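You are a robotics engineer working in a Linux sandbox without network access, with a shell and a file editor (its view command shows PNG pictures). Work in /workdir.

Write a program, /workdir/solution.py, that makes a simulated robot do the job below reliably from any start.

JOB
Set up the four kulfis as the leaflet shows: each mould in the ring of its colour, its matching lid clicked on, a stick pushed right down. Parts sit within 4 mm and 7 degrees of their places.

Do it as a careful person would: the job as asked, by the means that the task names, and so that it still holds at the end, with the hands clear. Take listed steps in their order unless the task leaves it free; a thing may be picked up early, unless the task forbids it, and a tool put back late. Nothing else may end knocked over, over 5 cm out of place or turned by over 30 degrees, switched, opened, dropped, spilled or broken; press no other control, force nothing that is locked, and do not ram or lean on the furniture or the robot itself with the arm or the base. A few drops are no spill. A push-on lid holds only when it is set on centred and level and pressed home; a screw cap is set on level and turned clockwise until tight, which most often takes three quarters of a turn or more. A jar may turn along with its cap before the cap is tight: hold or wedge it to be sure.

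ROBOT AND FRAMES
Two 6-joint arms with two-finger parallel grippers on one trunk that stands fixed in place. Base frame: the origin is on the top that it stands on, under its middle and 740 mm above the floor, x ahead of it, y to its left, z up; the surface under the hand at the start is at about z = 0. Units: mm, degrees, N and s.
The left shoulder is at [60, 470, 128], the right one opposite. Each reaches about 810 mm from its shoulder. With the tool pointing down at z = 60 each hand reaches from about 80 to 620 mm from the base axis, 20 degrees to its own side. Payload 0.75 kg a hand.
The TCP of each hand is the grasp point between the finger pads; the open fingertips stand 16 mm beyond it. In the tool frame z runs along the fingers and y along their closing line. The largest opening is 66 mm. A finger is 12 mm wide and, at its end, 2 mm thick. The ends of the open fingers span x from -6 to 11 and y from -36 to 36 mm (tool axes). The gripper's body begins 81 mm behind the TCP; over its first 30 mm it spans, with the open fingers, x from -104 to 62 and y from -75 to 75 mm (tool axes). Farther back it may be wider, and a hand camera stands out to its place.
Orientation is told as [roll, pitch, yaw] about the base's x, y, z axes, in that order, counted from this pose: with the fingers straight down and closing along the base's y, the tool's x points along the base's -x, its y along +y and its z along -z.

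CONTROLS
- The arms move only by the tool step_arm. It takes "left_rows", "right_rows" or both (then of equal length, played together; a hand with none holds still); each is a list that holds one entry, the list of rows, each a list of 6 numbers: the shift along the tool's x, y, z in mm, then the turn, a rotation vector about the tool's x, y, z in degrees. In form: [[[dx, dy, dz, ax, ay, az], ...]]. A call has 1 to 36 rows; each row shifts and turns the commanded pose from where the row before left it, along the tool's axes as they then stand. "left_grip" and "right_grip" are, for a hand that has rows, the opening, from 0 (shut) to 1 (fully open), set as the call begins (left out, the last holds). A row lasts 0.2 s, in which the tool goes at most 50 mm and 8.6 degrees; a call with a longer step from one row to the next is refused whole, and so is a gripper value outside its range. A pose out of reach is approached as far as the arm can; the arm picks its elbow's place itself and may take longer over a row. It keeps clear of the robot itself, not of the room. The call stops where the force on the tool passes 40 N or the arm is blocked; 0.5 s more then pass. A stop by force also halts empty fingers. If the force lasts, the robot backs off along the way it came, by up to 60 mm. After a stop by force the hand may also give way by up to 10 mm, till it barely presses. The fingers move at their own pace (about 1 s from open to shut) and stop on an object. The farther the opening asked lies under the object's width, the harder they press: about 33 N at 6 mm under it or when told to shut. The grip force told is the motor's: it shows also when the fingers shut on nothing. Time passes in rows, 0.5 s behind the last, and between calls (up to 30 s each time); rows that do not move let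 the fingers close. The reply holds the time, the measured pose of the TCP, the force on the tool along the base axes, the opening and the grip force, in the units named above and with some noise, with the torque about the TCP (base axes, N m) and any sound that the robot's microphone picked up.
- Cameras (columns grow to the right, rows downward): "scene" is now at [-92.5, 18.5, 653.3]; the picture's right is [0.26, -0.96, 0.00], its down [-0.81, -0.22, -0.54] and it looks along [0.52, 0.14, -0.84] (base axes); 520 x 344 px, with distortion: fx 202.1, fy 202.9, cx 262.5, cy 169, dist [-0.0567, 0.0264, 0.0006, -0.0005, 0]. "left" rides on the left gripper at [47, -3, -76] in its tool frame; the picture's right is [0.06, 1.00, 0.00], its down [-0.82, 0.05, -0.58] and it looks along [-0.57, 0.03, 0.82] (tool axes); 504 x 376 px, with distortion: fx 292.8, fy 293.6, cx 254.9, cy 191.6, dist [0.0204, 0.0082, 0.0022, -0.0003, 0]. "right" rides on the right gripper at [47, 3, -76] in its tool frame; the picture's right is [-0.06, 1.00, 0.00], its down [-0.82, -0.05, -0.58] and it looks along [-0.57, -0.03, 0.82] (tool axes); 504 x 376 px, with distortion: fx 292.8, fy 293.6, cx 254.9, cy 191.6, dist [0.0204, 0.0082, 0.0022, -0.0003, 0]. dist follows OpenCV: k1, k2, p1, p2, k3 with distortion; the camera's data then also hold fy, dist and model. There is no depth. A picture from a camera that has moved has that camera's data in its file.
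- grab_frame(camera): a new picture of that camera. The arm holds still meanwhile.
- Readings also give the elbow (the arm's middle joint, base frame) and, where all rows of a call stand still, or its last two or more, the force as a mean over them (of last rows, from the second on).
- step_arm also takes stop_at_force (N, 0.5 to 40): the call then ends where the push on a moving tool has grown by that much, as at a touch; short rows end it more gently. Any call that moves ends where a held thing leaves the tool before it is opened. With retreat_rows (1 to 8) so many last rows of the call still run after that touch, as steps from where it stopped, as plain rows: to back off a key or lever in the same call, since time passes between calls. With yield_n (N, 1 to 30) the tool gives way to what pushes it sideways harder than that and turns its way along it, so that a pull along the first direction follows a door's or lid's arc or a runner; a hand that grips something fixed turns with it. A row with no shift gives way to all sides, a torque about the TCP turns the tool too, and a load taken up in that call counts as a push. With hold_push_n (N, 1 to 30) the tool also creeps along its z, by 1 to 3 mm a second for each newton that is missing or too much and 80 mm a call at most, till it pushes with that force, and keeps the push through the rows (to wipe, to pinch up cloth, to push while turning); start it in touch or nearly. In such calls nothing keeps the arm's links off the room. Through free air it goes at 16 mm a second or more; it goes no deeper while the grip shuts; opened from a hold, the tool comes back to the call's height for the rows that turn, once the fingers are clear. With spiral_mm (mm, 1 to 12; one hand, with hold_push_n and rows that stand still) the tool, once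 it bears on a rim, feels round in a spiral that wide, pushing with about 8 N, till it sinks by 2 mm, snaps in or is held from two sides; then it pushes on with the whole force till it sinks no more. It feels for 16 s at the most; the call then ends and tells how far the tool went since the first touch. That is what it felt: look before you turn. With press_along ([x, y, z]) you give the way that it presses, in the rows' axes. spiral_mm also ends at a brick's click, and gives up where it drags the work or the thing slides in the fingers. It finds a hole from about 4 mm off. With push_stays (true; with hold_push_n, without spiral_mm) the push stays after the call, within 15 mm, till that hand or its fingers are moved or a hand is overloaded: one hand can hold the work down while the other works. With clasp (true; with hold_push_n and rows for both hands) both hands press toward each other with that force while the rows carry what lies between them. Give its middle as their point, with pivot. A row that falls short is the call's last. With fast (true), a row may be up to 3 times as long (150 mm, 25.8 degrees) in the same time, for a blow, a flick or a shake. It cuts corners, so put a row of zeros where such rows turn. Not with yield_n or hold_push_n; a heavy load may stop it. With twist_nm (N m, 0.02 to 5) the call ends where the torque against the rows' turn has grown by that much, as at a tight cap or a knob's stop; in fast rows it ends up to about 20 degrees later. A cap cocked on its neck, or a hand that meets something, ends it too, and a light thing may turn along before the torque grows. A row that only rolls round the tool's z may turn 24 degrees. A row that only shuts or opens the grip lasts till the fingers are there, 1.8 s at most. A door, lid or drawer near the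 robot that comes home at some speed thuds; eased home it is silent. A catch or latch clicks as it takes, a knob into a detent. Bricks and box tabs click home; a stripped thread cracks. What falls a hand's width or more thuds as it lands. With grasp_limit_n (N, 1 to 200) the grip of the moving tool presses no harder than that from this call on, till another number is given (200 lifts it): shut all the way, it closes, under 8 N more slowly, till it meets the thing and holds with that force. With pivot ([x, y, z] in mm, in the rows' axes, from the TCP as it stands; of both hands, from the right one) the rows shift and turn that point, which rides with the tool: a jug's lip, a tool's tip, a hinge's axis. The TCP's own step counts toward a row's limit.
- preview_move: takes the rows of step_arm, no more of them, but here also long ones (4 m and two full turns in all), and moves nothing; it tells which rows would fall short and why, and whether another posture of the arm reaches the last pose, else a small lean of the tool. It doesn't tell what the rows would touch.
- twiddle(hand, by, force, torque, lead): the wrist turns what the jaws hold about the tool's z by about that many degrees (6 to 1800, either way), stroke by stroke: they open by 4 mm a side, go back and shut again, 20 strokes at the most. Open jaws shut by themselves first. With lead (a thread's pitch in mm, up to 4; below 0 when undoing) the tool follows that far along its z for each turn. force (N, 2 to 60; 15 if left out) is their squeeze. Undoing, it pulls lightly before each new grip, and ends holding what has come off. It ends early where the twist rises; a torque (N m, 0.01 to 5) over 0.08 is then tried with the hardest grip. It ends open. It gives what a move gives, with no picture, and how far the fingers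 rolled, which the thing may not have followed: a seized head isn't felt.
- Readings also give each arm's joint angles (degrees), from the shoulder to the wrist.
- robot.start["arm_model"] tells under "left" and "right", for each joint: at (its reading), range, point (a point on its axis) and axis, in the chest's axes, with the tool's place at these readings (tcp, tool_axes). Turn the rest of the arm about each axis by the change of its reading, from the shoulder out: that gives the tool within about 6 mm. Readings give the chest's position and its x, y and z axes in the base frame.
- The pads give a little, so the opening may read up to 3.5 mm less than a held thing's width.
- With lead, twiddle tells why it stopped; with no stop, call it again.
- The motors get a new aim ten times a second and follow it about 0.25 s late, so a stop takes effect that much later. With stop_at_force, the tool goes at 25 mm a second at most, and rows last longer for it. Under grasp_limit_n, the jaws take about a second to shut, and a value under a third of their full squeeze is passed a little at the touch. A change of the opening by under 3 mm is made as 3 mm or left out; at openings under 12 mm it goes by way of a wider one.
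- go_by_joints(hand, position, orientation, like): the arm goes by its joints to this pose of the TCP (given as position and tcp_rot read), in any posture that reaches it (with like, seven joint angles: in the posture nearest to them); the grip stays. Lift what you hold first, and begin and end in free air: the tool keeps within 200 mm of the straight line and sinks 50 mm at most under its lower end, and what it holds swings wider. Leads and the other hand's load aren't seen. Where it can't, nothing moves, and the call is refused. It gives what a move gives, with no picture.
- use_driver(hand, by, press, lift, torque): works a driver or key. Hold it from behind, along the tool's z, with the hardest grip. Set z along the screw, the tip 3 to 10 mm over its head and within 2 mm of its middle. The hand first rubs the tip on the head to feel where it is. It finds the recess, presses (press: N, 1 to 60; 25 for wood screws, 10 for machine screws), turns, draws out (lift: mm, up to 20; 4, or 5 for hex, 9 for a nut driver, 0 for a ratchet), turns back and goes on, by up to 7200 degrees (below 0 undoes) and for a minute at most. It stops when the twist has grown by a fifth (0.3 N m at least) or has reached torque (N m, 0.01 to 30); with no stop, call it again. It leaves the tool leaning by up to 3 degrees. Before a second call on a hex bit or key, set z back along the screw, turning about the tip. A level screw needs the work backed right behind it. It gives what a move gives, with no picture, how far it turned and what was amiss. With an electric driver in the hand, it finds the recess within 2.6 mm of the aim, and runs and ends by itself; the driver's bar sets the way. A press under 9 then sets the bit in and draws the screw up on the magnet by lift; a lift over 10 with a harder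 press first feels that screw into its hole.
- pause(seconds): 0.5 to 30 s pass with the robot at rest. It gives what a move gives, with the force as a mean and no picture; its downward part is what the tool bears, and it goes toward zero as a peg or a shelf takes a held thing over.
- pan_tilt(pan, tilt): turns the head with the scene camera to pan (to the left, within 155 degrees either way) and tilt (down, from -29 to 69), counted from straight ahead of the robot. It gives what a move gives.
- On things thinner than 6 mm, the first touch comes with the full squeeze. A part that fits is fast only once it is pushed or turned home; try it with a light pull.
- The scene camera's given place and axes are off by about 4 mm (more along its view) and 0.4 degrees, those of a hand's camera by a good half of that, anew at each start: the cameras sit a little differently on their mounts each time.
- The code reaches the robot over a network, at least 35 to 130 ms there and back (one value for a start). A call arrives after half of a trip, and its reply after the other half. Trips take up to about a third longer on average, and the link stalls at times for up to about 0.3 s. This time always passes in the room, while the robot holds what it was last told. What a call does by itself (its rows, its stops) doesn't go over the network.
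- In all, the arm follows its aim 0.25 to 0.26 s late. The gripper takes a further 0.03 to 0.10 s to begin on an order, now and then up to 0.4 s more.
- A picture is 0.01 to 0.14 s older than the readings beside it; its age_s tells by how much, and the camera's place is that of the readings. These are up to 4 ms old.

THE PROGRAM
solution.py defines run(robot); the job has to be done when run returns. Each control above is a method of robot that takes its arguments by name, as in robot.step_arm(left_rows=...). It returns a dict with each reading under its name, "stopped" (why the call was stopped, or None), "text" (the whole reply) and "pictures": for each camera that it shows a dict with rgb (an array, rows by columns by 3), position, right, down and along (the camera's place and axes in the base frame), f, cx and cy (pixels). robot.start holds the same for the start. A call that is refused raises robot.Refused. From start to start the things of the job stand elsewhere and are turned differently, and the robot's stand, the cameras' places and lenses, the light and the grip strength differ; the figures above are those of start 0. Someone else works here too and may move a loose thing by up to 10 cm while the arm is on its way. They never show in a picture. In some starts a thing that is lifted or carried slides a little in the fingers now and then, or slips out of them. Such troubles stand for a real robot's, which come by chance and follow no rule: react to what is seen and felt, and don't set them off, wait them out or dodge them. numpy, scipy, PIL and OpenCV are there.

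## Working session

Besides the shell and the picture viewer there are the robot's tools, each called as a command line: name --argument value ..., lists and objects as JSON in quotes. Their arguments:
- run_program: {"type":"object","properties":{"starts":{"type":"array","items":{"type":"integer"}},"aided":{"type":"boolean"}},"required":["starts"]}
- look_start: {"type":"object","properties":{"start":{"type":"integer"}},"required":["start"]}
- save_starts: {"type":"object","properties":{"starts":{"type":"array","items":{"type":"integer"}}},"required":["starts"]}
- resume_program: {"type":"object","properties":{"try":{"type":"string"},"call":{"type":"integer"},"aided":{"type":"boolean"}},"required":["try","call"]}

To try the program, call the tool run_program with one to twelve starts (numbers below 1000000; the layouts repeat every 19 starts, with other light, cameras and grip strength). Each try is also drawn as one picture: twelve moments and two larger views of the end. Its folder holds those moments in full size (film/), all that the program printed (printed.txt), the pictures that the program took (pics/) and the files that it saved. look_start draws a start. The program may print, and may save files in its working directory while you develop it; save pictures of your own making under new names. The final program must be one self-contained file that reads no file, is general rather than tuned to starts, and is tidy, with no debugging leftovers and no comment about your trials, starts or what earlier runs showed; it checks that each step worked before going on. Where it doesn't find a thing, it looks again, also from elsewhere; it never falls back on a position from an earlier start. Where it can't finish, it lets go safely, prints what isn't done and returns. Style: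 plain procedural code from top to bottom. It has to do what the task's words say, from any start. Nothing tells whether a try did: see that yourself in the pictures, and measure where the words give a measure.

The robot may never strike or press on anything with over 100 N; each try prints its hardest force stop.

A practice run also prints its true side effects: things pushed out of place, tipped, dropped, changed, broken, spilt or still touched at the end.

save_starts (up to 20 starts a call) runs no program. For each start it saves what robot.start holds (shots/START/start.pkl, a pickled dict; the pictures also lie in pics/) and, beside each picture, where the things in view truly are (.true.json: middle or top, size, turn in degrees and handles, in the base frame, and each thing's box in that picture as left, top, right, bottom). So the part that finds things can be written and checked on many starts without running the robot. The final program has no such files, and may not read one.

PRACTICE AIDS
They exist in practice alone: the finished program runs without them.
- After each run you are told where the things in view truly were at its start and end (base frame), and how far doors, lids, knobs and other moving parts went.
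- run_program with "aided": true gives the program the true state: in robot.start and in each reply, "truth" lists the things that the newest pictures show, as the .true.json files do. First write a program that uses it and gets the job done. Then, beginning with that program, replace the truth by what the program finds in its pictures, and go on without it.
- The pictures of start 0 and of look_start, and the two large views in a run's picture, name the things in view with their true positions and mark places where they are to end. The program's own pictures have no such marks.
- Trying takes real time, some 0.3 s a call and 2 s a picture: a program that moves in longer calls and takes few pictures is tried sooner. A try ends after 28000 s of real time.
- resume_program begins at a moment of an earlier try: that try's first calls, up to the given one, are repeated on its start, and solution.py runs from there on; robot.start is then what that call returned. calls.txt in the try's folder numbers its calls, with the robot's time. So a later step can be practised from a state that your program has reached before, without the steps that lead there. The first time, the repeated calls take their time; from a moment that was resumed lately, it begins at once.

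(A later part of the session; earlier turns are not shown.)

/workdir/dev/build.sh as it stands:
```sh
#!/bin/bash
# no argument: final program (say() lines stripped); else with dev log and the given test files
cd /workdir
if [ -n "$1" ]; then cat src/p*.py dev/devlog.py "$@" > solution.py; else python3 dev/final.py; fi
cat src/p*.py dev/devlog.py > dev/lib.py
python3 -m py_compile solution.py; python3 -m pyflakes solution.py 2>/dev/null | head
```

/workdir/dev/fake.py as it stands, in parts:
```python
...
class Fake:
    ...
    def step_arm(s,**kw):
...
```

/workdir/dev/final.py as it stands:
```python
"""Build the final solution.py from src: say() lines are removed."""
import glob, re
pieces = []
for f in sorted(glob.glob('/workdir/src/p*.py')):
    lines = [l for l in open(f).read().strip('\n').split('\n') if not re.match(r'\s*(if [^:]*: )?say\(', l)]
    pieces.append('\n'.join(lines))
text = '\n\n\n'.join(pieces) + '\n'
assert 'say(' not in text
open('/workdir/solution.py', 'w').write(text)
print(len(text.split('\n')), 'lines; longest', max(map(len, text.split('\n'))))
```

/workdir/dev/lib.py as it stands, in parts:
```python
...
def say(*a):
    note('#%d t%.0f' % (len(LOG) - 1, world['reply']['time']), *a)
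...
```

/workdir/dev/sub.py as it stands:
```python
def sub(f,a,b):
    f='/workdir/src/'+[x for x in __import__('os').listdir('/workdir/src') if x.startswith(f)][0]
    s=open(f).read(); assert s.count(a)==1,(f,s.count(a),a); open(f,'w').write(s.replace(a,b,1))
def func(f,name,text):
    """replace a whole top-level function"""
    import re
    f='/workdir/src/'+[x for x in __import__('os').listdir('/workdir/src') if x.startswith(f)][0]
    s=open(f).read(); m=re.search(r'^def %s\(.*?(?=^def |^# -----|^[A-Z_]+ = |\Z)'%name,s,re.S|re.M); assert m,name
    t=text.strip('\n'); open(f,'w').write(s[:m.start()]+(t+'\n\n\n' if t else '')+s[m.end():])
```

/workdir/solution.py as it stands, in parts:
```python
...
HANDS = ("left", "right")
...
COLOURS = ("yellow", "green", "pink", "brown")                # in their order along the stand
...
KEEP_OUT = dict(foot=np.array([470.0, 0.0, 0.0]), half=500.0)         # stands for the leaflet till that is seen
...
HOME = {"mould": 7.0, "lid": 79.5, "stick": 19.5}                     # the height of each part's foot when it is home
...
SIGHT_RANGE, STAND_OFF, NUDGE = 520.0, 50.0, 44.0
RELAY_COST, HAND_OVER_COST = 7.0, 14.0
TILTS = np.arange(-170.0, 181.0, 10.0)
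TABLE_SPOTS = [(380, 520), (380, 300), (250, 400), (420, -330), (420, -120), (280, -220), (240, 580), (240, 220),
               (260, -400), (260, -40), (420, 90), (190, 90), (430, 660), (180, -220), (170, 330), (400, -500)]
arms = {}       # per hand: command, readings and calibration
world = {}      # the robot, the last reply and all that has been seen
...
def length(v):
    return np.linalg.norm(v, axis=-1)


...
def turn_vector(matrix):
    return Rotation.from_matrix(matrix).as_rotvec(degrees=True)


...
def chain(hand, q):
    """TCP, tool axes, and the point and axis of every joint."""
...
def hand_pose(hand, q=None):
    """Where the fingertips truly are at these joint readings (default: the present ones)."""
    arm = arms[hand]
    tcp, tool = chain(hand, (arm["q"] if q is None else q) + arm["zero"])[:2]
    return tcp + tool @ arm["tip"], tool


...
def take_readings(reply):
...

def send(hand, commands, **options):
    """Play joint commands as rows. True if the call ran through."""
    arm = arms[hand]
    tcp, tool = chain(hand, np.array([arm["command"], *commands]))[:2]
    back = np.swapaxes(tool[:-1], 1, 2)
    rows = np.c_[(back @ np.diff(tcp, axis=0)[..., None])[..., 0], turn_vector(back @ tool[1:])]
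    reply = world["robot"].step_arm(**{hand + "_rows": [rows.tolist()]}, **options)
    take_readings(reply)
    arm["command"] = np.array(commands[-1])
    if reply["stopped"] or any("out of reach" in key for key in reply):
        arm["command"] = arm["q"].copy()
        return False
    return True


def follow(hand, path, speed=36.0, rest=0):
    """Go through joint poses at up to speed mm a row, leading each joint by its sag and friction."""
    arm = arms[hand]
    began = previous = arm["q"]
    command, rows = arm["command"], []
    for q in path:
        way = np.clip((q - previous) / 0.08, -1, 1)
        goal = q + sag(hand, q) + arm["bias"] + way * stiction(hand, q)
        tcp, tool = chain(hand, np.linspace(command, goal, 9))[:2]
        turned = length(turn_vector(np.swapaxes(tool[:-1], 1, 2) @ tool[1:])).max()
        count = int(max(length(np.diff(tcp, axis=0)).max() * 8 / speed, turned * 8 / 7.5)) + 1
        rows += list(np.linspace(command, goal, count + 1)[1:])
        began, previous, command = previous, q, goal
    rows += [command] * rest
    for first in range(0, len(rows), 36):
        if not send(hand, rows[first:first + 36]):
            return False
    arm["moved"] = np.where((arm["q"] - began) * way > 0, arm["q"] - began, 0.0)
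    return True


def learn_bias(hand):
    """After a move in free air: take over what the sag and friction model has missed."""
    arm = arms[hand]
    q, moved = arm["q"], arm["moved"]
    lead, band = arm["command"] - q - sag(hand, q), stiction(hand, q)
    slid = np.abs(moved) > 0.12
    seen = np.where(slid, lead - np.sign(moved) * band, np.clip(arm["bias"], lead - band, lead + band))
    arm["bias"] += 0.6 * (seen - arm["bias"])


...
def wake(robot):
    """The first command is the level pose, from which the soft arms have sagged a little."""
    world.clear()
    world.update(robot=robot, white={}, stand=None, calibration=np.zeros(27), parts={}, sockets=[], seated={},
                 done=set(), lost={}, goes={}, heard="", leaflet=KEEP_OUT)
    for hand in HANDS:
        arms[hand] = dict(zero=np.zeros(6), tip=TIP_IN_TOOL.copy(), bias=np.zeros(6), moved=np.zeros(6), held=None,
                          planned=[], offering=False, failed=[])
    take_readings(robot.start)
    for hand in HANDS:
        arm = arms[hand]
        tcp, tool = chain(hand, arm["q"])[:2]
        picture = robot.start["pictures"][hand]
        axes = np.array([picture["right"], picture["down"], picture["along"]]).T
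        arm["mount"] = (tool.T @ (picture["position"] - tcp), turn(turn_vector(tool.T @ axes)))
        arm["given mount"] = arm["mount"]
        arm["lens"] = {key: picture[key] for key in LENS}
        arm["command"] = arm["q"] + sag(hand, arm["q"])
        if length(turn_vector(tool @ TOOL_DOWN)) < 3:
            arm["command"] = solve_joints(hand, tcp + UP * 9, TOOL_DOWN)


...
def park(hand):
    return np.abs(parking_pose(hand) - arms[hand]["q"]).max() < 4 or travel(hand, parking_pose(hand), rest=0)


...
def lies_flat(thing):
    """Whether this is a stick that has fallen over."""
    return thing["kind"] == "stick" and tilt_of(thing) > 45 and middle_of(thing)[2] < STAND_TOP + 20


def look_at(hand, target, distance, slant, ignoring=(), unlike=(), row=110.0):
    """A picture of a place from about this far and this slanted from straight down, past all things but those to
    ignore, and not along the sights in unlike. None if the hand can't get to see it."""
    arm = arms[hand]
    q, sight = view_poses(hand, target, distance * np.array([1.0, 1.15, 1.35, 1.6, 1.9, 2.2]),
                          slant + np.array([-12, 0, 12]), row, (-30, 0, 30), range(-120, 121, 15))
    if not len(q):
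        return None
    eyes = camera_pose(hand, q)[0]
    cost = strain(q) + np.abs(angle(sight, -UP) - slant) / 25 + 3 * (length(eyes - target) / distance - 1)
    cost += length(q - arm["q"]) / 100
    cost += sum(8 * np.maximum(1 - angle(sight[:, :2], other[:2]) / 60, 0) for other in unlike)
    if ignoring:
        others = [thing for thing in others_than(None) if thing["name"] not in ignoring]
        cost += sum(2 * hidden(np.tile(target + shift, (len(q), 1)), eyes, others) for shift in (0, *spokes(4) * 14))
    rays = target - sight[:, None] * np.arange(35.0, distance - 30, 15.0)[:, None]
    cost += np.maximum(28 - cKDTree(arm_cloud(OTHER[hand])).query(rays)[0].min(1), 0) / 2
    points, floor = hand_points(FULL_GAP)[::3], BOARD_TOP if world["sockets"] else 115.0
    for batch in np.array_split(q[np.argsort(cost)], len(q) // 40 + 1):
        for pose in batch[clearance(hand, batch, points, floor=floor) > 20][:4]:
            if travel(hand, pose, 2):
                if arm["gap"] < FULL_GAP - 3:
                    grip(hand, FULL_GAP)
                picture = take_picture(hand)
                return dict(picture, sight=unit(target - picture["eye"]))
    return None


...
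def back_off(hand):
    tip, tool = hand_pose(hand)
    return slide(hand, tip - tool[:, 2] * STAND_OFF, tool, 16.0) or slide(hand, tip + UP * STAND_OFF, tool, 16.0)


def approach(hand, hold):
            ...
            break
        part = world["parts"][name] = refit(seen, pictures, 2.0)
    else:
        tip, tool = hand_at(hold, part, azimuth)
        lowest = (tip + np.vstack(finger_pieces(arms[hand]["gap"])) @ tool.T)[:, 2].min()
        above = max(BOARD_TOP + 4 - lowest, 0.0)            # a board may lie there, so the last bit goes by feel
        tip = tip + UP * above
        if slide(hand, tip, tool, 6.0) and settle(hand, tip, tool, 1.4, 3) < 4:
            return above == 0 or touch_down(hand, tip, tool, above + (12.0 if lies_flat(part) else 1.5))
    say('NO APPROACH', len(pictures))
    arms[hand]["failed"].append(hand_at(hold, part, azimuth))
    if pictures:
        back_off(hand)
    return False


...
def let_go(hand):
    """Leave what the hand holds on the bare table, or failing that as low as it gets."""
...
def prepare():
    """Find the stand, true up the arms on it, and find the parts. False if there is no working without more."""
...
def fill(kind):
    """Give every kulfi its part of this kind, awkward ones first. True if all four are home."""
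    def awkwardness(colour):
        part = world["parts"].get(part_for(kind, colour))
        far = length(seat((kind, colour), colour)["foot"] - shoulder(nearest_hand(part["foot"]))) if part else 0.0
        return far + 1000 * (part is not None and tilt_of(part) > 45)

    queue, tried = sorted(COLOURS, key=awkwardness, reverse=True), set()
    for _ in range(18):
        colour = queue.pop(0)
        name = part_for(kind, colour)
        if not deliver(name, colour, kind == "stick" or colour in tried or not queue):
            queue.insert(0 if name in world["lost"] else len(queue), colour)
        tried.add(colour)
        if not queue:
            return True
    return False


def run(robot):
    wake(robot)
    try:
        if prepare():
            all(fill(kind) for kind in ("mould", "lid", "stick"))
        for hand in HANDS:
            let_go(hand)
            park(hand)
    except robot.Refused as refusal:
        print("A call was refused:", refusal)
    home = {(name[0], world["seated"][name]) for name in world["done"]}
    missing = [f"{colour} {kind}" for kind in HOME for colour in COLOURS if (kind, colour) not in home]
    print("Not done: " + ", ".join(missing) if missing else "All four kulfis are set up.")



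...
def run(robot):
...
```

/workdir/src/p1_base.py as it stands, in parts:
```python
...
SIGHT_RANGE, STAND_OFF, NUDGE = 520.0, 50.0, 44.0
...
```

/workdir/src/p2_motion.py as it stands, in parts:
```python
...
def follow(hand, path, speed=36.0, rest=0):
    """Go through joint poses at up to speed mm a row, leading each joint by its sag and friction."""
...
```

```bash
cd /workdir; cp -r src dev/old/src_026; ./py - <<'E'
from sub import *
func('p2','send', '''def send(hand, commands, **options):
    """Play joint commands as rows. True if the call ran through."""
    arm, robot = arms[hand], world["robot"]
    tcp, tool = chain(hand, np.array([arm["command"], *commands]))[:2]
    back = np.swapaxes(tool[:-1], 1, 2)
    rows = np.c_[(back @ np.diff(tcp, axis=0)[..., None])[..., 0], turn_vector(back @ tool[1:])]
    try:
        reply = robot.step_arm(**{hand + "_rows": [rows.tolist()]}, **options)
    except robot.Refused:
        world["mishaps"] += 1
        return False
    take_readings(reply)
    arm["command"] = np.array(commands[-1])
    if reply["stopped"] or any("out of reach" in key for key in reply):
        arm["command"] = arm["q"].copy()
        world["mishaps"] += "left the tool" not in str(reply["stopped"])
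        return False
    return True


def must_stop():
    """Whether the arms have met things, or fallen short, too often for it to be safe to go on."""
    return world["mishaps"] > MOST_MISHAPS''')
sub('p2', '''    arm["moved"] = np.where((arm["q"] - began) * way > 0, arm["q"] - began, 0.0)
    return True
''', '''    arm["moved"] = np.where((arm["q"] - began) * way > 0, arm["q"] - began, 0.0)
    arrived = length(hand_pose(hand)[0] - hand_pose(hand, path[-1])[0]) < 45
    world["mishaps"] += not arrived
    return arrived
''')
sub('p2', '''    arm["bias"] += 0.6 * (seen - arm["bias"])''', '''    arm["bias"] = np.clip(arm["bias"] + 0.6 * (seen - arm["bias"]), -3.5, 3.5)''')
sub('p2', '''heard="", leaflet=KEEP_OUT)''', '''heard="", mishaps=0, leaflet=KEEP_OUT)''')
sub('p1', '''RELAY_COST, HAND_OVER_COST = 7.0, 14.0
''', '''RELAY_COST, HAND_OVER_COST = 7.0, 14.0
MOST_MISHAPS = 6
''')
sub('p6', '''    if not len(q):
        return None
    eyes''', '''    if not len(q) or must_stop():
        return None
    eyes''')
sub('p8', '''above + (12.0 if lies_flat(part) else 1.5))''', '''above + (5.0 if lies_flat(part) else 1.5))''')
sub('p9', '''        if not queue:
            return True
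    return False
''', '''        if not queue or must_stop():
            break
    return not queue
''')
func('p9','run', '''def run(robot):
    wake(robot)
    if prepare():
        for kind in ("mould", "lid", "stick"):
            if not fill(kind):
                break
    for hand in HANDS:
        let_go(hand)
        if not park(hand):
            back_off(hand)
    home = {(name[0], world["seated"][name]) for name in world["done"]}
    missing = [f"{colour} {kind}" for kind in HOME for colour in COLOURS if (kind, colour) not in home]
    print("Not done: " + ", ".join(missing) if missing else "All four kulfis are set up.")''')
E
grep -n "def func" -A14 dev/sub.py; grep -n "follow(" src/*.py | cut -c1-170; dev/build.sh; head -c 600 solution.py
```

```text
4:def func(f,name,text):
5-    """replace a whole top-level function"""
6-    import re
7-    f='/workdir/src/'+[x for x in __import__('os').listdir('/workdir/src') if x.startswith(f)][0]
8-    s=open(f).read(); m=re.search(r'^def %s\(.*?(?=^def |^# -----|^[A-Z_]+ = |\Z)'%name,s,re.S|re.M); assert m,name
9-    t=text.strip('\n'); open(f,'w').write(s[:m.start()]+(t+'\n\n\n' if t else '')+s[m.end():])
src/p2_motion.py:48:def follow(hand, path, speed=36.0, rest=0):
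src/p2_motion.py:92:        if np.isnan(goal).any() or not follow(hand, [goal], 12.0):
src/p2_motion.py:109:    return not np.isnan(path).any() and follow(hand, path, speed)
src/p4_plan.py:143:    return bool(path) and follow(hand, path, 36.0 if arms[hand]["held"] else 46.0, rest)
src/p8_handle.py:87:        follow(hand, path[~np.isnan(path).any(1)], 6.0)
1856 lines; longest 130
"""Set up four kulfis: every mould into its ring, then the lids clicked on, then the sticks pushed down.

Millimetres, degrees, newtons. A part's pose is its foot (middle of its underside) and its up axis.
A hand's pose is the middle between its fingertips and the tool's axes.
"""
import cv2
import numpy as np
from scipy.optimize import least_squares
from scipy.spatial import cKDTree
from scipy.spatial.transform import Rotation

# ---------------------------------------------------------------- the robot

HANDS = ("left", "right")
OTHER = {"left": "right", "right": "left"}
MIRROR = {"left": -1
```

```bash
cd /workdir; ./py - <<'E'
from sub import *
sub('p8', '''        follow(hand, path[~np.isnan(path).any(1)], 6.0)
        say('  dragged', hand_pose(hand)[0] - tip, 'F', arms[hand]['force'])
        world["parts"][name] = dict(part, foot=part["foot"] + way * NUDGE * 0.6)
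''', '''        if not np.isnan(path).any() and follow(hand, path, 6.0):
            world["parts"][name] = dict(part, foot=part["foot"] + way * NUDGE * 0.6)
        say('  dragged', hand_pose(hand)[0] - tip, 'F', arms[hand]['force'])
''')
E
dev/build.sh dev/t_drop.py; cat dev/drops.py
```

```text
"""one line per part that was dropped or had trouble: dev/drops.py 015"""
import sys,glob,re
for d in sorted(glob.glob(f'/workdir/runs/{sys.argv[1]}_start*'),key=lambda s:int(s.split('start')[-1])):
    lines=open(d+'/log.txt').read().split('\n'); segs=[]; key=None
    for l in lines:
        m=re.match(r"#(\d+) t(\d+) ===== \('(\w+)', '?(\w+)'?\) (\w+)",l)
        if m:
            k=(m[3],m[5])
            if k!=key: segs.append([f'{m[3]} {m[5]} #{m[1]}:']); key=k
            else: segs[-1].append('|')
            continue
        if not segs: continue
        s=segs[-1]; w=l.split()
        if 'left the tool' in l: s.append('SLIP')
        elif '!!' in l and not re.search(r"None \{'heard': '[^']*'\}$",l): s.append('!!'+w[1]+' '+' '.join(w[3:12]))
        elif len(w)>2:
            if w[2] in('DROP','MISSED','GIVEUP','NOTFOUND','meeting'): s.append(w[2]+(w[0] if w[2]!='DROP' else ''))
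            elif w[2]=='NO': s.append('NOAPPR'+w[-1]+w[0])
            elif w[2]=='NOT' : s.append('notin')
            elif w[2]=='FOUND':
                n=re.findall(r'-?\d+\.?\d*',l.split(')',1)[1].split('true')[0]); s.append('found(%s,%s,%s t%s)'%(*[round(float(x)) for x in n[:3]],n[3]))
            elif w[2]=='route':
                m=re.search(r'tilt \d+ (\S+) (\w+) (-?\d+) (.*?)(None|\(|$)',l)
                s.append('noroute' if m[1]=='inf' else m[2][0]+m[3]+('' if 'seat' in m[4] else '>'+m[4].strip().replace(' ','')))
    print('##',d.split('/')[-1],open(d+'/printed.txt').read().strip()[-150:],'t',re.findall(r' t(\d+) ',' '.join(lines))[-1])
    for s in segs:
        t=' '.join(s).replace('DROP notin |','DROP').replace('SLIP notin |','SLIP')
        if len(s)>2 and not (len(sys.argv)>2 and re.fullmatch(r'[^:]*: (\S+ )?\S+ DROP found\([^)]*\) [lr]-?\d+',t)): print('  ',t[:330])
```

run_program --starts '[20,21,23,24,26,27,31,32,34,35,37,38]' --aided true

```text
start 20: the program ran to its end; ended at 1946 s after 1176 calls; force stops 0; side effects: none; picture: runs/027_start20/film.png
truly, at the start (base frame, mm): kulfi stand middle [381.0, 185.0, 25.0], turned 130.0 degrees; mango mould middle [394.0, 509.0, 49.0], turned -51.0 degrees; bamboo stick middle [490.0, -45.0, 67.0], turned -90.0 degrees; pistachio mould middle [465.0, 421.0, 49.0], turned -61.0 degrees; bamboo stick middle [490.0, -85.0, 67.0], turned -90.0 degrees; rose mould middle [314.0, 490.0, 49.0], turned 137.0 degrees; bamboo stick middle [490.0, -125.0, 67.0], turned -90.0 degrees; chocolate mould middle [477.0, 564.0, 49.0], turned -163.0 degrees; bamboo stick middle [490.0, -165.0, 67.0], turned -90.0 degrees; yellow mould lid middle [305.0, -195.0, 20.0], turned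 -69.0 degrees; green mould lid middle [413.0, -5.0, 19.0], turned -137.0 degrees; pink mould lid middle [316.0, -58.0, 20.0], turned -90.0 degrees; brown mould lid middle [404.0, -152.0, 20.0], turned -90.0 degrees; stick board middle [395.0, -105.0, 17.0], turned -90.0 degrees; kulfi leaflet middle [630.0, 180.0, 133.0], turned -90.0 degrees; mould board middle [393.0, 488.0, 5.0], turned -97.0 degrees
truly, at the end (base frame, mm): kulfi stand middle [381.0, 185.0, 25.0], turned 130.0 degrees; mango mould middle [451.0, 102.0, 47.0], turned -95.0 degrees; bamboo stick middle [313.0, 268.0, 77.0], turned 98.0 degrees; pistachio mould middle [404.0, 158.0, 47.0], turned -100.0 degrees; bamboo stick middle [360.0, 214.0, 77.0], turned 3.0 degrees; rose mould middle [359.0, 214.0, 47.0], turned -50.0 degrees; bamboo stick middle [404.0, 158.0, 77.0], turned 30.0 degrees; chocolate mould middle [314.0, 268.0, 47.0], turned -163.0 degrees; bamboo stick middle [452.0, 102.0, 77.0], turned 121.0 degrees; yellow mould lid middle [451.0, 102.0, 90.0], turned -159.0 degrees; green mould lid middle [404.0, 158.0, 90.0], turned 19.0 degrees; pink mould lid middle [359.0, 214.0, 90.0], turned -65.0 degrees; brown mould lid middle [314.0, 268.0, 90.0], turned -32.0 degrees; yellow t-shirt middle [333.0, -441.0, 32.0], its own corners (two of the hem, then the upper outer ends) [[254.0, -445.0, 1.0], [326.0, -437.0, 1.0], [382.0, -539.0, 1.0], [278.0, -364.0, 1.0]], the middle of its top edge [417.0, -464.0, 5.0], 21% lying open; mould board middle [393.0, 488.0, 5.0], turned -97.0 degrees; blue napkin middle [341.0, 768.0, 25.0], its own corners [[300.0, 776.0, 1.0], [338.0, 878.0, 1.0], [292.0, 787.0, 49.0], [407.0, 644.0, 3.0]], 21% lying open
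All four kulfis are set up.

start 21: the program ran to its end; ended at 1304 s after 715 calls; force stops 0; side effects: none; picture: runs/027_start21/film.png
truly, at the start (base frame, mm): kulfi stand middle [311.0, 88.0, 25.0], turned -33.0 degrees; mango mould middle [273.0, 505.0, 20.0], turned -161.0 degrees; bamboo stick middle [440.0, -145.0, 67.0], turned -90.0 degrees; pistachio mould middle [348.0, 316.0, 49.0], turned -149.0 degrees; bamboo stick middle [440.0, -185.0, 67.0], turned -90.0 degrees; rose mould middle [263.0, 350.0, 49.0], turned 117.0 degrees; bamboo stick middle [440.0, -225.0, 67.0], turned -90.0 degrees; chocolate mould middle [364.0, 396.0, 49.0], turned -172.0 degrees; bamboo stick middle [440.0, -265.0, 67.0], turned -90.0 degrees; yellow mould lid middle [266.0, -252.0, 20.0], turned -90.0 degrees; green mould lid middle [337.0, -143.0, 20.0], turned -178.0 degrees; pink mould lid middle [266.0, -158.0, 20.0], turned -90.0 degrees; brown mould lid middle [381.0, -308.0, 18.0], turned 30.0 degrees; stick board middle [345.0, -205.0, 17.0], turned -90.0 degrees; kulfi leaflet middle [591.0, 63.0, 133.0], turned -91.0 degrees; mould board middle [332.0, 375.0, 5.0], turned -86.0 degrees
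truly, at the end (base frame, mm): kulfi stand middle [311.0, 88.0, 25.0], turned -33.0 degrees; mango mould middle [219.0, 147.0, 47.0], turned -14.0 degrees; pistachio mould middle [280.0, 107.0, 47.0], turned 23.0 degrees; rose mould middle [340.0, 69.0, 47.0], turned 27.0 degrees; bamboo stick middle [341.0, 69.0, 77.0], turned 80.0 degrees; chocolate mould middle [402.0, 29.0, 47.0], turned 149.0 degrees; bamboo stick middle [402.0, 28.0, 77.0], turned -56.0 degrees; yellow mould lid middle [219.0, 147.0, 90.0], turned 4.0 degrees; green mould lid middle [280.0, 107.0, 90.0], turned -133.0 degrees; pink mould lid middle [340.0, 69.0, 90.0], turned -89.0 degrees; brown mould lid middle [402.0, 29.0, 90.0], turned -65.0 degrees; yellow t-shirt middle [283.0, -541.0, 32.0], its own corners (two of the hem, then the upper outer ends) [[204.0, -545.0, 1.0], [276.0, -537.0, 1.0], [332.0, -639.0, 1.0], [228.0, -464.0, 1.0]], the middle of its top edge [367.0, -564.0, 5.0], 21% lying open; mould board middle [332.0, 375.0, 5.0], turned -86.0 degrees; blue napkin middle [292.0, 668.0, 25.0], its own corners [[250.0, 676.0, 1.0], [288.0, 778.0, 1.0], [242.0, 687.0, 49.0], [357.0, 544.0, 3.0]], 21% lying open; stick board middle [343.0, -204.0, 17.0], turned -90.0 degrees
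All four kulfis are set up.

start 23: the program ran to its end; ended at 1987 s after 1117 calls; force stops 0; side effects: none; picture: runs/027_start23/film.png
truly, at the start (base frame, mm): kulfi stand middle [310.0, 95.0, 25.0], turned 111.0 degrees; mango mould middle [218.0, 487.0, 40.0], turned 58.0 degrees; bamboo stick middle [440.0, -145.0, 67.0], turned -90.0 degrees; pistachio mould middle [418.0, 364.0, 49.0], turned 151.0 degrees; bamboo stick middle [440.0, -185.0, 67.0], turned -90.0 degrees; rose mould middle [301.0, 384.0, 49.0], turned 138.0 degrees; bamboo stick middle [440.0, -225.0, 67.0], turned -90.0 degrees; chocolate mould middle [352.0, 466.0, 49.0], turned 14.0 degrees; bamboo stick middle [440.0, -265.0, 67.0], turned -90.0 degrees; yellow mould lid middle [248.0, -271.0, 20.0], turned -4.0 degrees; green mould lid middle [379.0, -136.0, 20.0], turned -132.0 degrees; pink mould lid middle [266.0, -158.0, 20.0], turned -90.0 degrees; brown mould lid middle [384.0, -260.0, 20.0], turned -95.0 degrees; stick board middle [345.0, -205.0, 17.0], turned -90.0 degrees; kulfi leaflet middle [583.0, 26.0, 133.0], turned -90.0 degrees; mould board middle [334.0, 378.0, 5.0], turned -90.0 degrees
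truly, at the end (base frame, mm): kulfi stand middle [310.0, 95.0, 25.0], turned 111.0 degrees; mango mould middle [351.0, -6.0, 47.0], turned -53.0 degrees; pistachio mould middle [323.0, 61.0, 47.0], turned 87.0 degrees; bamboo stick middle [322.0, 62.0, 77.0], turned 26.0 degrees; rose mould middle [297.0, 128.0, 47.0], turned 111.0 degrees; bamboo stick middle [297.0, 129.0, 77.0], turned 174.0 degrees; chocolate mould middle [271.0, 195.0, 47.0], turned 3.0 degrees; bamboo stick middle [351.0, -6.0, 77.0], turned 158.0 degrees; yellow mould lid middle [351.0, -6.0, 90.0], turned -5.0 degrees; green mould lid middle [323.0, 61.0, 90.0], turned 104.0 degrees; pink mould lid middle [297.0, 128.0, 90.0], turned -122.0 degrees; brown mould lid middle [271.0, 195.0, 90.0], turned -2.0 degrees; yellow t-shirt middle [283.0, -541.0, 32.0], its own corners (two of the hem, then the upper outer ends) [[204.0, -545.0, 1.0], [276.0, -537.0, 1.0], [332.0, -639.0, 1.0], [228.0, -464.0, 1.0]], the middle of its top edge [367.0, -564.0, 5.0], 21% lying open; mould board middle [334.0, 379.0, 5.0], turned -90.0 degrees; blue napkin middle [292.0, 668.0, 25.0], its own corners [[250.0, 676.0, 1.0], [288.0, 778.0, 1.0], [242.0, 687.0, 49.0], [357.0, 544.0, 3.0]], 21% lying open; stick board middle [346.0, -206.0, 17.0], turned -90.0 degrees
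All four kulfis are set up.

start 24: the program ran to its end; ended at 1579 s after 958 calls; force stops 0; side effects: none; picture: runs/027_start24/film.png
truly, at the start (base frame, mm): kulfi stand middle [361.0, 14.0, 25.0], turned 144.0 degrees; mango mould middle [295.0, 328.0, 49.0], turned 17.0 degrees; bamboo stick middle [490.0, -195.0, 67.0], turned -90.0 degrees; pistachio mould middle [473.0, 318.0, 49.0], turned 46.0 degrees; bamboo stick middle [490.0, -235.0, 67.0], turned -90.0 degrees; rose mould middle [254.0, 249.0, 19.0], turned 113.0 degrees; bamboo stick middle [490.0, -275.0, 67.0], turned -90.0 degrees; chocolate mould middle [425.0, 399.0, 49.0], turned -145.0 degrees; bamboo stick middle [490.0, -315.0, 67.0], turned -90.0 degrees; yellow mould lid middle [288.0, -355.0, 16.0], turned 75.0 degrees; green mould lid middle [392.0, -198.0, 20.0], turned 2.0 degrees; pink mould lid middle [316.0, -208.0, 20.0], turned -90.0 degrees; brown mould lid middle [435.0, -306.0, 20.0], turned -90.0 degrees; stick board middle [395.0, -255.0, 17.0], turned -90.0 degrees; mould board middle [392.0, 315.0, 5.0], turned -88.0 degrees; kulfi leaflet middle [632.0, 93.0, 133.0], turned -91.0 degrees
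truly, at the end (base frame, mm): kulfi stand middle [361.0, 14.0, 25.0], turned 144.0 degrees; mango mould middle [449.0, -50.0, 47.0], turned -176.0 degrees; bamboo stick middle [274.0, 77.0, 77.0], turned 167.0 degrees; pistachio mould middle [389.0, -7.0, 47.0], turned 8.0 degrees; bamboo stick middle [448.0, -50.0, 77.0], turned 129.0 degrees; rose mould middle [27.0, 203.0, 20.0], turned -108.0 degrees; bamboo stick middle [389.0, -7.0, 77.0], turned 142.0 degrees; chocolate mould middle [274.0, 77.0, 47.0], turned 162.0 degrees; bamboo stick middle [490.0, -315.0, 67.0], turned -90.0 degrees; yellow mould lid middle [449.0, -50.0, 90.0], turned -31.0 degrees; green mould lid middle [389.0, -7.0, 90.0], turned 15.0 degrees; pink mould lid middle [316.0, -208.0, 20.0], turned -90.0 degrees; brown mould lid middle [274.0, 77.0, 90.0], turned -31.0 degrees; yellow t-shirt middle [333.0, -591.0, 32.0], its own corners (two of the hem, then the upper outer ends) [[254.0, -595.0, 1.0], [326.0, -587.0, 1.0], [382.0, -689.0, 1.0], [279.0, -514.0, 1.0]], the middle of its top edge [417.0, -614.0, 5.0], 21% lying open; blue napkin middle [341.0, 618.0, 25.0], its own corners [[300.0, 626.0, 1.0], [338.0, 728.0, 1.0], [292.0, 637.0, 49.0], [407.0, 494.0, 3.0]], 21% lying open; mould board middle [392.0, 315.0, 5.0], turned -88.0 degrees
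Not done: pink mould, pink lid, pink stick

start 26: the program ran to its end; ended at 1875 s after 991 calls; force stops 0; side effects: none; picture: runs/027_start26/film.png
truly, at the start (base frame, mm): kulfi stand middle [308.0, -4.0, 25.0], turned 163.0 degrees; mango mould middle [288.0, 412.0, 49.0], turned 79.0 degrees; bamboo stick middle [440.0, -145.0, 67.0], turned -90.0 degrees; pistachio mould middle [335.0, 269.0, 49.0], turned 81.0 degrees; bamboo stick middle [440.0, -185.0, 67.0], turned -90.0 degrees; rose mould middle [269.0, 330.0, 49.0], turned 92.0 degrees; bamboo stick middle [440.0, -225.0, 67.0], turned -90.0 degrees; chocolate mould middle [426.0, 397.0, 49.0], turned -67.0 degrees; bamboo stick middle [440.0, -265.0, 67.0], turned -90.0 degrees; yellow mould lid middle [266.0, -252.0, 20.0], turned -90.0 degrees; green mould lid middle [391.0, -144.0, 20.0], turned -78.0 degrees; pink mould lid middle [266.0, -158.0, 20.0], turned -90.0 degrees; brown mould lid middle [354.0, -252.0, 20.0], turned -90.0 degrees; stick board middle [345.0, -205.0, 17.0], turned -90.0 degrees; kulfi leaflet middle [589.0, 99.0, 133.0], turned -92.0 degrees; yellow t-shirt middle [283.0, -541.0, 32.0], its own corners (two of the hem, then the upper outer ends) [[204.0, -545.0, 1.0], [276.0, -537.0, 1.0], [332.0, -639.0, 1.0], [228.0, -464.0, 1.0]], the middle of its top edge [367.0, -564.0, 5.0], 21% lying open
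truly, at the end (base frame, mm): kulfi stand middle [308.0, -4.0, 25.0], turned 162.0 degrees; mango mould middle [412.0, -38.0, 47.0], turned -39.0 degrees; bamboo stick middle [411.0, -38.0, 77.0], turned 31.0 degrees; pistachio mould middle [342.0, -16.0, 47.0], turned 58.0 degrees; bamboo stick middle [426.0, -188.0, 12.0], turned -1.0 degrees; rose mould middle [275.0, 6.0, 47.0], turned -149.0 degrees; bamboo stick middle [274.0, 7.0, 77.0], turned 86.0 degrees; chocolate mould middle [206.0, 27.0, 47.0], turned -115.0 degrees; bamboo stick middle [342.0, -17.0, 77.0], turned -82.0 degrees; yellow mould lid middle [412.0, -38.0, 90.0], turned -82.0 degrees; green mould lid middle [342.0, -16.0, 90.0], turned 150.0 degrees; pink mould lid middle [275.0, 6.0, 90.0], turned -76.0 degrees; brown mould lid middle [206.0, 27.0, 90.0], turned -53.0 degrees; yellow t-shirt middle [283.0, -541.0, 32.0], its own corners (two of the hem, then the upper outer ends) [[204.0, -545.0, 1.0], [276.0, -537.0, 1.0], [332.0, -639.0, 1.0], [228.0, -464.0, 1.0]], the middle of its top edge [367.0, -564.0, 5.0], 21% lying open; mould board middle [351.0, 358.0, 5.0], turned -88.0 degrees; blue napkin middle [292.0, 668.0, 25.0], its own corners [[250.0, 676.0, 1.0], [288.0, 778.0, 1.0], [242.0, 687.0, 49.0], [357.0, 544.0, 3.0]], 21% lying open
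Not done: brown stick

start 27: the program ran to its end; ended at 2280 s after 1283 calls; force stops 0; side effects: none; picture: runs/027_start27/film.png
truly, at the start (base frame, mm): kulfi stand middle [354.0, 173.0, 25.0], turned -60.0 degrees; mango mould middle [316.0, 537.0, 49.0], turned 48.0 degrees; bamboo stick middle [440.0, -45.0, 67.0], turned -90.0 degrees; pistachio mould middle [462.0, 343.0, 19.0], turned 179.0 degrees; bamboo stick middle [440.0, -85.0, 67.0], turned -90.0 degrees; rose mould middle [341.0, 400.0, 49.0], turned 35.0 degrees; bamboo stick middle [440.0, -125.0, 67.0], turned -90.0 degrees; chocolate mould middle [411.0, 480.0, 49.0], turned -120.0 degrees; bamboo stick middle [440.0, -165.0, 67.0], turned -90.0 degrees; yellow mould lid middle [243.0, -202.0, 17.0], turned -57.0 degrees; green mould lid middle [354.0, -58.0, 20.0], turned -90.0 degrees; pink mould lid middle [274.0, -53.0, 20.0], turned -5.0 degrees; brown mould lid middle [380.0, -206.0, 18.0], turned -147.0 degrees; stick board middle [345.0, -105.0, 17.0], turned -90.0 degrees; kulfi leaflet middle [582.0, 151.0, 133.0], turned -89.0 degrees; mould board middle [344.0, 465.0, 5.0], turned -83.0 degrees
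truly, at the end (base frame, mm): kulfi stand middle [353.0, 173.0, 25.0], turned -60.0 degrees; mango mould middle [299.0, 265.0, 47.0], turned 169.0 degrees; pistachio mould middle [335.0, 205.0, 47.0], turned 171.0 degrees; bamboo stick middle [222.0, 58.0, 3.0], turned 180.0 degrees; chocolate mould middle [408.0, 79.0, 47.0], turned 136.0 degrees; yellow mould lid middle [299.0, 265.0, 90.0], turned -128.0 degrees; green mould lid middle [335.0, 205.0, 90.0], turned 29.0 degrees; pink mould lid middle [354.0, 143.0, 88.0], turned 11.0 degrees; brown mould lid middle [408.0, 79.0, 90.0], turned -54.0 degrees; yellow t-shirt middle [283.0, -441.0, 32.0], its own corners (two of the hem, then the upper outer ends) [[204.0, -445.0, 1.0], [276.0, -437.0, 1.0], [332.0, -539.0, 1.0], [228.0, -364.0, 1.0]], the middle of its top edge [367.0, -464.0, 5.0], 21% lying open; mould board middle [344.0, 465.0, 5.0], turned -83.0 degrees; blue napkin middle [291.0, 768.0, 25.0], its own corners [[250.0, 776.0, 1.0], [288.0, 878.0, 1.0], [242.0, 787.0, 49.0], [357.0, 644.0, 3.0]], 21% lying open
Not done: pink stick

start 31: the program ran to its end; ended at 1655 s after 996 calls; force stops 0; side effects: none; picture: runs/027_start31/film.png
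truly, at the start (base frame, mm): kulfi stand middle [326.0, 89.0, 25.0], turned -39.0 degrees; mango mould middle [246.0, 443.0, 49.0], turned -50.0 degrees; bamboo stick middle [435.0, -152.0, 67.0], turned -97.0 degrees; pistachio mould middle [381.0, 298.0, 49.0], turned 27.0 degrees; bamboo stick middle [430.0, -191.0, 67.0], turned -97.0 degrees; rose mould middle [251.0, 357.0, 49.0], turned 146.0 degrees; bamboo stick middle [425.0, -231.0, 67.0], turned -97.0 degrees; chocolate mould middle [354.0, 407.0, 49.0], turned -12.0 degrees; bamboo stick middle [420.0, -271.0, 67.0], turned -97.0 degrees; yellow mould lid middle [249.0, -237.0, 20.0], turned -97.0 degrees; green mould lid middle [348.0, -154.0, 20.0], turned -97.0 degrees; pink mould lid middle [266.0, -120.0, 20.0], turned -23.0 degrees; brown mould lid middle [336.0, -247.0, 20.0], turned -97.0 degrees; stick board middle [333.0, -200.0, 17.0], turned -97.0 degrees; kulfi leaflet middle [590.0, 65.0, 133.0], turned -91.0 degrees; mould board middle [340.0, 365.0, 5.0], turned -90.0 degrees
truly, at the end (base frame, mm): kulfi stand middle [326.0, 89.0, 25.0], turned -39.0 degrees; mango mould middle [242.0, 158.0, 47.0], turned 68.0 degrees; bamboo stick middle [241.0, 157.0, 77.0], turned 72.0 degrees; pistachio mould middle [298.0, 112.0, 47.0], turned -6.0 degrees; bamboo stick middle [298.0, 111.0, 77.0], turned -49.0 degrees; rose mould middle [353.0, 67.0, 47.0], turned 124.0 degrees; bamboo stick middle [353.0, 66.0, 77.0], turned 10.0 degrees; chocolate mould middle [410.0, 19.0, 47.0], turned -49.0 degrees; bamboo stick middle [444.0, -97.0, 21.0], turned -13.0 degrees; yellow mould lid middle [242.0, 158.0, 90.0], turned -169.0 degrees; green mould lid middle [298.0, 112.0, 90.0], turned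 -47.0 degrees; pink mould lid middle [353.0, 67.0, 90.0], turned -45.0 degrees; brown mould lid middle [410.0, 19.0, 90.0], turned -67.0 degrees; yellow t-shirt middle [283.0, -541.0, 32.0], its own corners (two of the hem, then the upper outer ends) [[204.0, -545.0, 1.0], [276.0, -537.0, 1.0], [332.0, -639.0, 1.0], [228.0, -464.0, 1.0]], the middle of its top edge [367.0, -564.0, 5.0], 21% lying open; mould board middle [340.0, 365.0, 5.0], turned -90.0 degrees; blue napkin middle [292.0, 668.0, 25.0], its own corners [[250.0, 676.0, 1.0], [288.0, 778.0, 1.0], [242.0, 687.0, 49.0], [357.0, 544.0, 3.0]], 21% lying open
Not done: brown stick

start 32: the program ran to its end; ended at 1520 s after 873 calls; force stops 0; side effects: none; picture: runs/027_start32/film.png
truly, at the start (base frame, mm): kulfi stand middle [417.0, 128.0, 25.0], turned -80.0 degrees; mango mould middle [313.0, 548.0, 19.0], turned -179.0 degrees; bamboo stick middle [492.0, -129.0, 67.0], turned -90.0 degrees; pistachio mould middle [457.0, 349.0, 49.0], turned 43.0 degrees; bamboo stick middle [492.0, -169.0, 67.0], turned -90.0 degrees; rose mould middle [371.0, 409.0, 49.0], turned -25.0 degrees; bamboo stick middle [491.0, -209.0, 67.0], turned -90.0 degrees; chocolate mould middle [450.0, 430.0, 49.0], turned 45.0 degrees; bamboo stick middle [491.0, -249.0, 67.0], turned -90.0 degrees; yellow mould lid middle [316.0, -259.0, 20.0], turned -135.0 degrees; green mould lid middle [406.0, -142.0, 20.0], turned -90.0 degrees; pink mould lid middle [325.0, -106.0, 20.0], turned -176.0 degrees; brown mould lid middle [424.0, -243.0, 20.0], turned 100.0 degrees; stick board middle [397.0, -189.0, 17.0], turned -90.0 degrees; kulfi leaflet middle [618.0, 149.0, 133.0], turned -90.0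 degrees; yellow t-shirt middle [333.0, -491.0, 32.0], its own corners (two of the hem, then the upper outer ends) [[254.0, -495.0, 1.0], [326.0, -487.0, 1.0], [382.0, -589.0, 1.0], [278.0, -414.0, 1.0]], the middle of its top edge [417.0, -514.0, 5.0], 21% lying open
truly, at the end (base frame, mm): kulfi stand middle [417.0, 128.0, 25.0], turned -80.0 degrees; mango mould middle [399.0, 235.0, 47.0], turned -38.0 degrees; pistachio mould middle [413.0, 162.0, 47.0], turned -43.0 degrees; rose mould middle [425.0, 91.0, 47.0], turned 135.0 degrees; bamboo stick middle [436.0, 21.0, 77.0], turned -144.0 degrees; chocolate mould middle [436.0, 21.0, 47.0], turned 7.0 degrees; bamboo stick middle [425.0, 91.0, 77.0], turned 18.0 degrees; yellow mould lid middle [399.0, 235.0, 90.0], turned -60.0 degrees; green mould lid middle [413.0, 162.0, 90.0], turned 10.0 degrees; pink mould lid middle [425.0, 91.0, 90.0], turned -86.0 degrees; brown mould lid middle [436.0, 21.0, 90.0], turned 168.0 degrees; yellow t-shirt middle [333.0, -491.0, 32.0], its own corners (two of the hem, then the upper outer ends) [[254.0, -495.0, 1.0], [326.0, -487.0, 1.0], [382.0, -589.0, 1.0], [278.0, -414.0, 1.0]], the middle of its top edge [417.0, -514.0, 5.0], 21% lying open; mould board middle [379.0, 412.0, 5.0], turned -88.0 degrees; blue napkin middle [341.0, 718.0, 25.0], its own corners [[300.0, 726.0, 1.0], [338.0, 828.0, 1.0], [292.0, 737.0, 49.0], [407.0, 594.0, 3.0]], 21% lying open; stick board middle [400.0, -191.0, 17.0], turned -90.0 degrees
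All four kulfis are set up.

start 34: the program ran to its end; ended at 1892 s after 1089 calls; force stops 0; side effects: none; picture: runs/027_start34/film.png
truly, at the start (base frame, mm): kulfi stand middle [317.0, 62.0, 25.0], turned -178.0 degrees; mango mould middle [215.0, 560.0, 20.0], turned -92.0 degrees; bamboo stick middle [436.0, -41.0, 67.0], turned -89.0 degrees; pistachio mould middle [355.0, 417.0, 49.0], turned 82.0 degrees; bamboo stick middle [437.0, -81.0, 67.0], turned -89.0 degrees; rose mould middle [251.0, 439.0, 49.0], turned 73.0 degrees; bamboo stick middle [438.0, -121.0, 67.0], turned -89.0 degrees; chocolate mould middle [413.0, 566.0, 49.0], turned 135.0 degrees; bamboo stick middle [439.0, -161.0, 67.0], turned -89.0 degrees; yellow mould lid middle [294.0, -208.0, 17.0], turned -23.0 degrees; green mould lid middle [380.0, -41.0, 20.0], turned 116.0 degrees; pink mould lid middle [278.0, -49.0, 20.0], turned 6.0 degrees; brown mould lid middle [391.0, -177.0, 20.0], turned 89.0 degrees; stick board middle [342.0, -103.0, 17.0], turned -89.0 degrees; kulfi leaflet middle [580.0, 180.0, 133.0], turned -90.0 degrees; yellow t-shirt middle [283.0, -441.0, 32.0], its own corners (two of the hem, then the upper outer ends) [[204.0, -445.0, 1.0], [276.0, -437.0, 1.0], [332.0, -539.0, 1.0], [228.0, -364.0, 1.0]], the middle of its top edge [367.0, -464.0, 5.0], 21% lying open
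truly, at the end (base frame, mm): kulfi stand middle [317.0, 62.0, 25.0], turned -178.0 degrees; mango mould middle [57.0, 642.0, 20.0], turned -128.0 degrees; pistachio mould middle [355.0, 63.0, 47.0], turned -88.0 degrees; bamboo stick middle [281.0, 61.0, 77.0], turned -112.0 degrees; rose mould middle [281.0, 62.0, 47.0], turned 90.0 degrees; bamboo stick middle [210.0, 59.0, 77.0], turned -57.0 degrees; chocolate mould middle [210.0, 59.0, 47.0], turned -139.0 degrees; bamboo stick middle [438.0, -160.0, 67.0], turned -89.0 degrees; yellow mould lid middle [295.0, -209.0, 17.0], turned -25.0 degrees; green mould lid middle [355.0, 63.0, 90.0], turned -77.0 degrees; pink mould lid middle [281.0, 62.0, 90.0], turned -126.0 degrees; brown mould lid middle [210.0, 59.0, 90.0], turned 131.0 degrees; yellow t-shirt middle [283.0, -441.0, 32.0], its own corners (two of the hem, then the upper outer ends) [[204.0, -445.0, 1.0], [276.0, -437.0, 1.0], [332.0, -539.0, 1.0], [228.0, -364.0, 1.0]], the middle of its top edge [367.0, -464.0, 5.0], 21% lying open; mould board middle [350.0, 479.0, 5.0], turned -93.0 degrees
Not done: yellow mould, yellow lid, yellow stick

start 35: the program ran to its end; ended at 1544 s after 953 calls; force stops 0; side effects: none; picture: runs/027_start35/film.png
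truly, at the start (base frame, mm): kulfi stand middle [296.0, 143.0, 25.0], turned 173.0 degrees; mango mould middle [259.0, 439.0, 49.0], turned 161.0 degrees; bamboo stick middle [440.0, -145.0, 67.0], turned -90.0 degrees; pistachio mould middle [427.0, 385.0, 49.0], turned 174.0 degrees; bamboo stick middle [440.0, -185.0, 67.0], turned -90.0 degrees; rose mould middle [331.0, 215.0, 23.0], turned 170.0 degrees; bamboo stick middle [440.0, -225.0, 67.0], turned -90.0 degrees; chocolate mould middle [454.0, 503.0, 20.0], turned 8.0 degrees; bamboo stick middle [440.0, -265.0, 67.0], turned -90.0 degrees; yellow mould lid middle [266.0, -252.0, 20.0], turned -90.0 degrees; green mould lid middle [354.0, -158.0, 20.0], turned -90.0 degrees; pink mould lid middle [266.0, -158.0, 20.0], turned -90.0 degrees; brown mould lid middle [347.0, -292.0, 20.0], turned 2.0 degrees; stick board middle [345.0, -205.0, 17.0], turned -90.0 degrees; kulfi leaflet middle [571.0, 135.0, 133.0], turned -91.0 degrees; mould board middle [351.0, 366.0, 5.0], turned -88.0 degrees
truly, at the end (base frame, mm): 
Not done: yellow mould, yellow lid, yellow stick

start 37: the program ran to its end; ended at 1308 s after 762 calls; force stops 0; side effects: none; picture: runs/027_start37/film.png
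truly, at the start (base frame, mm): kulfi stand middle [344.0, 113.0, 25.0], turned 4.0 degrees; mango mould middle [307.0, 386.0, 49.0], turned 76.0 degrees; bamboo stick middle [490.0, -195.0, 67.0], turned -90.0 degrees; pistachio mould middle [458.0, 225.0, 49.0], turned -38.0 degrees; bamboo stick middle [490.0, -235.0, 67.0], turned -90.0 degrees; rose mould middle [333.0, 281.0, 49.0], turned 89.0 degrees; bamboo stick middle [490.0, -275.0, 67.0], turned -90.0 degrees; chocolate mould middle [425.0, 373.0, 49.0], turned -16.0 degrees; bamboo stick middle [490.0, -315.0, 67.0], turned -90.0 degrees; yellow mould lid middle [316.0, -302.0, 20.0], turned -90.0 degrees; green mould lid middle [445.0, -210.0, 20.0], turned 84.0 degrees; pink mould lid middle [363.0, -185.0, 20.0], turned -151.0 degrees; brown mould lid middle [406.0, -333.0, 20.0], turned -143.0 degrees; mould board middle [394.0, 304.0, 5.0], turned -88.0 degrees; kulfi leaflet middle [633.0, 39.0, 133.0], turned -91.0 degrees; stick board middle [395.0, -255.0, 17.0], turned -90.0 degrees
truly, at the end (base frame, mm): kulfi stand middle [344.0, 113.0, 25.0], turned 4.0 degrees; mango mould middle [237.0, 104.0, 47.0], turned 47.0 degrees; bamboo stick middle [452.0, 121.0, 77.0], turned -67.0 degrees; pistachio mould middle [308.0, 111.0, 47.0], turned -150.0 degrees; bamboo stick middle [378.0, 115.0, 77.0], turned 36.0 degrees; rose mould middle [379.0, 115.0, 47.0], turned 82.0 degrees; bamboo stick middle [308.0, 111.0, 77.0], turned -164.0 degrees; chocolate mould middle [451.0, 120.0, 47.0], turned -37.0 degrees; bamboo stick middle [236.0, 105.0, 77.0], turned -20.0 degrees; yellow mould lid middle [237.0, 104.0, 90.0], turned -88.0 degrees; green mould lid middle [308.0, 111.0, 90.0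], turned 47.0 degrees; pink mould lid middle [379.0, 115.0, 90.0], turned 143.0 degrees; brown mould lid middle [451.0, 120.0, 90.0], turned 178.0 degrees; yellow t-shirt middle [333.0, -591.0, 32.0], its own corners (two of the hem, then the upper outer ends) [[254.0, -595.0, 1.0], [326.0, -587.0, 1.0], [382.0, -689.0, 1.0], [278.0, -514.0, 1.0]], the middle of its top edge [417.0, -614.0, 5.0], 21% lying open; blue napkin middle [342.0, 618.0, 25.0], its own corners [[300.0, 626.0, 1.0], [338.0, 728.0, 1.0], [292.0, 637.0, 49.0], [407.0, 494.0, 3.0]], 21% lying open; mould board middle [394.0, 304.0, 5.0], turned -88.0 degrees
All four kulfis are set up.

start 38: the program ran to its end; ended at 1563 s after 912 calls; force stops 0; side effects: none; picture: runs/027_start38/film.png
truly, at the start (base frame, mm): kulfi stand middle [381.0, 124.0, 25.0], turned 45.0 degrees; mango mould middle [264.0, 530.0, 19.0], turned 51.0 degrees; bamboo stick middle [490.0, -95.0, 67.0], turned -90.0 degrees; pistachio mould middle [362.0, 429.0, 49.0], turned 84.0 degrees; bamboo stick middle [490.0, -135.0, 67.0], turned -90.0 degrees; rose mould middle [261.0, 285.0, 19.0], turned -51.0 degrees; bamboo stick middle [490.0, -175.0, 67.0], turned -90.0 degrees; chocolate mould middle [449.0, 475.0, 49.0], turned 39.0 degrees; bamboo stick middle [490.0, -215.0, 67.0], turned -90.0 degrees; yellow mould lid middle [291.0, -261.0, 16.0], turned 31.0 degrees; green mould lid middle [447.0, -90.0, 20.0], turned -2.0 degrees; pink mould lid middle [330.0, -72.0, 20.0], turned 69.0 degrees; brown mould lid middle [431.0, -193.0, 20.0], turned 161.0 degrees; stick board middle [395.0, -155.0, 17.0], turned -90.0 degrees; mould board middle [391.0, 406.0, 5.0], turned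 -91.0 degrees; kulfi leaflet middle [635.0, 186.0, 133.0], turned -91.0 degrees
truly, at the end (base frame, mm): kulfi stand middle [381.0, 124.0, 25.0], turned 45.0 degrees; mango mould middle [305.0, 46.0, 47.0], turned 143.0 degrees; pistachio mould middle [357.0, 97.0, 47.0], turned 8.0 degrees; bamboo stick middle [357.0, 97.0, 77.0], turned -90.0 degrees; rose mould middle [407.0, 148.0, 47.0], turned -98.0 degrees; bamboo stick middle [408.0, 148.0, 77.0], turned 46.0 degrees; chocolate mould middle [458.0, 201.0, 47.0], turned 38.0 degrees; bamboo stick middle [305.0, 46.0, 77.0], turned -135.0 degrees; yellow mould lid middle [305.0, 46.0, 90.0], turned 61.0 degrees; green mould lid middle [357.0, 97.0, 90.0], turned 50.0 degrees; pink mould lid middle [407.0, 148.0, 90.0], turned -113.0 degrees; brown mould lid middle [458.0, 201.0, 90.0], turned -173.0 degrees; yellow t-shirt middle [333.0, -491.0, 32.0], its own corners (two of the hem, then the upper outer ends) [[254.0, -495.0, 1.0], [326.0, -487.0, 1.0], [382.0, -589.0, 1.0], [278.0, -414.0, 1.0]], the middle of its top edge [417.0, -514.0, 5.0], 21% lying open; mould board middle [391.0, 406.0, 5.0], turned -91.0 degrees; blue napkin middle [342.0, 718.0, 25.0], its own corners [[300.0, 726.0, 1.0], [338.0, 828.0, 1.0], [292.0, 737.0, 49.0], [407.0, 594.0, 3.0]], 21% lying open
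All four kulfis are set up.
```

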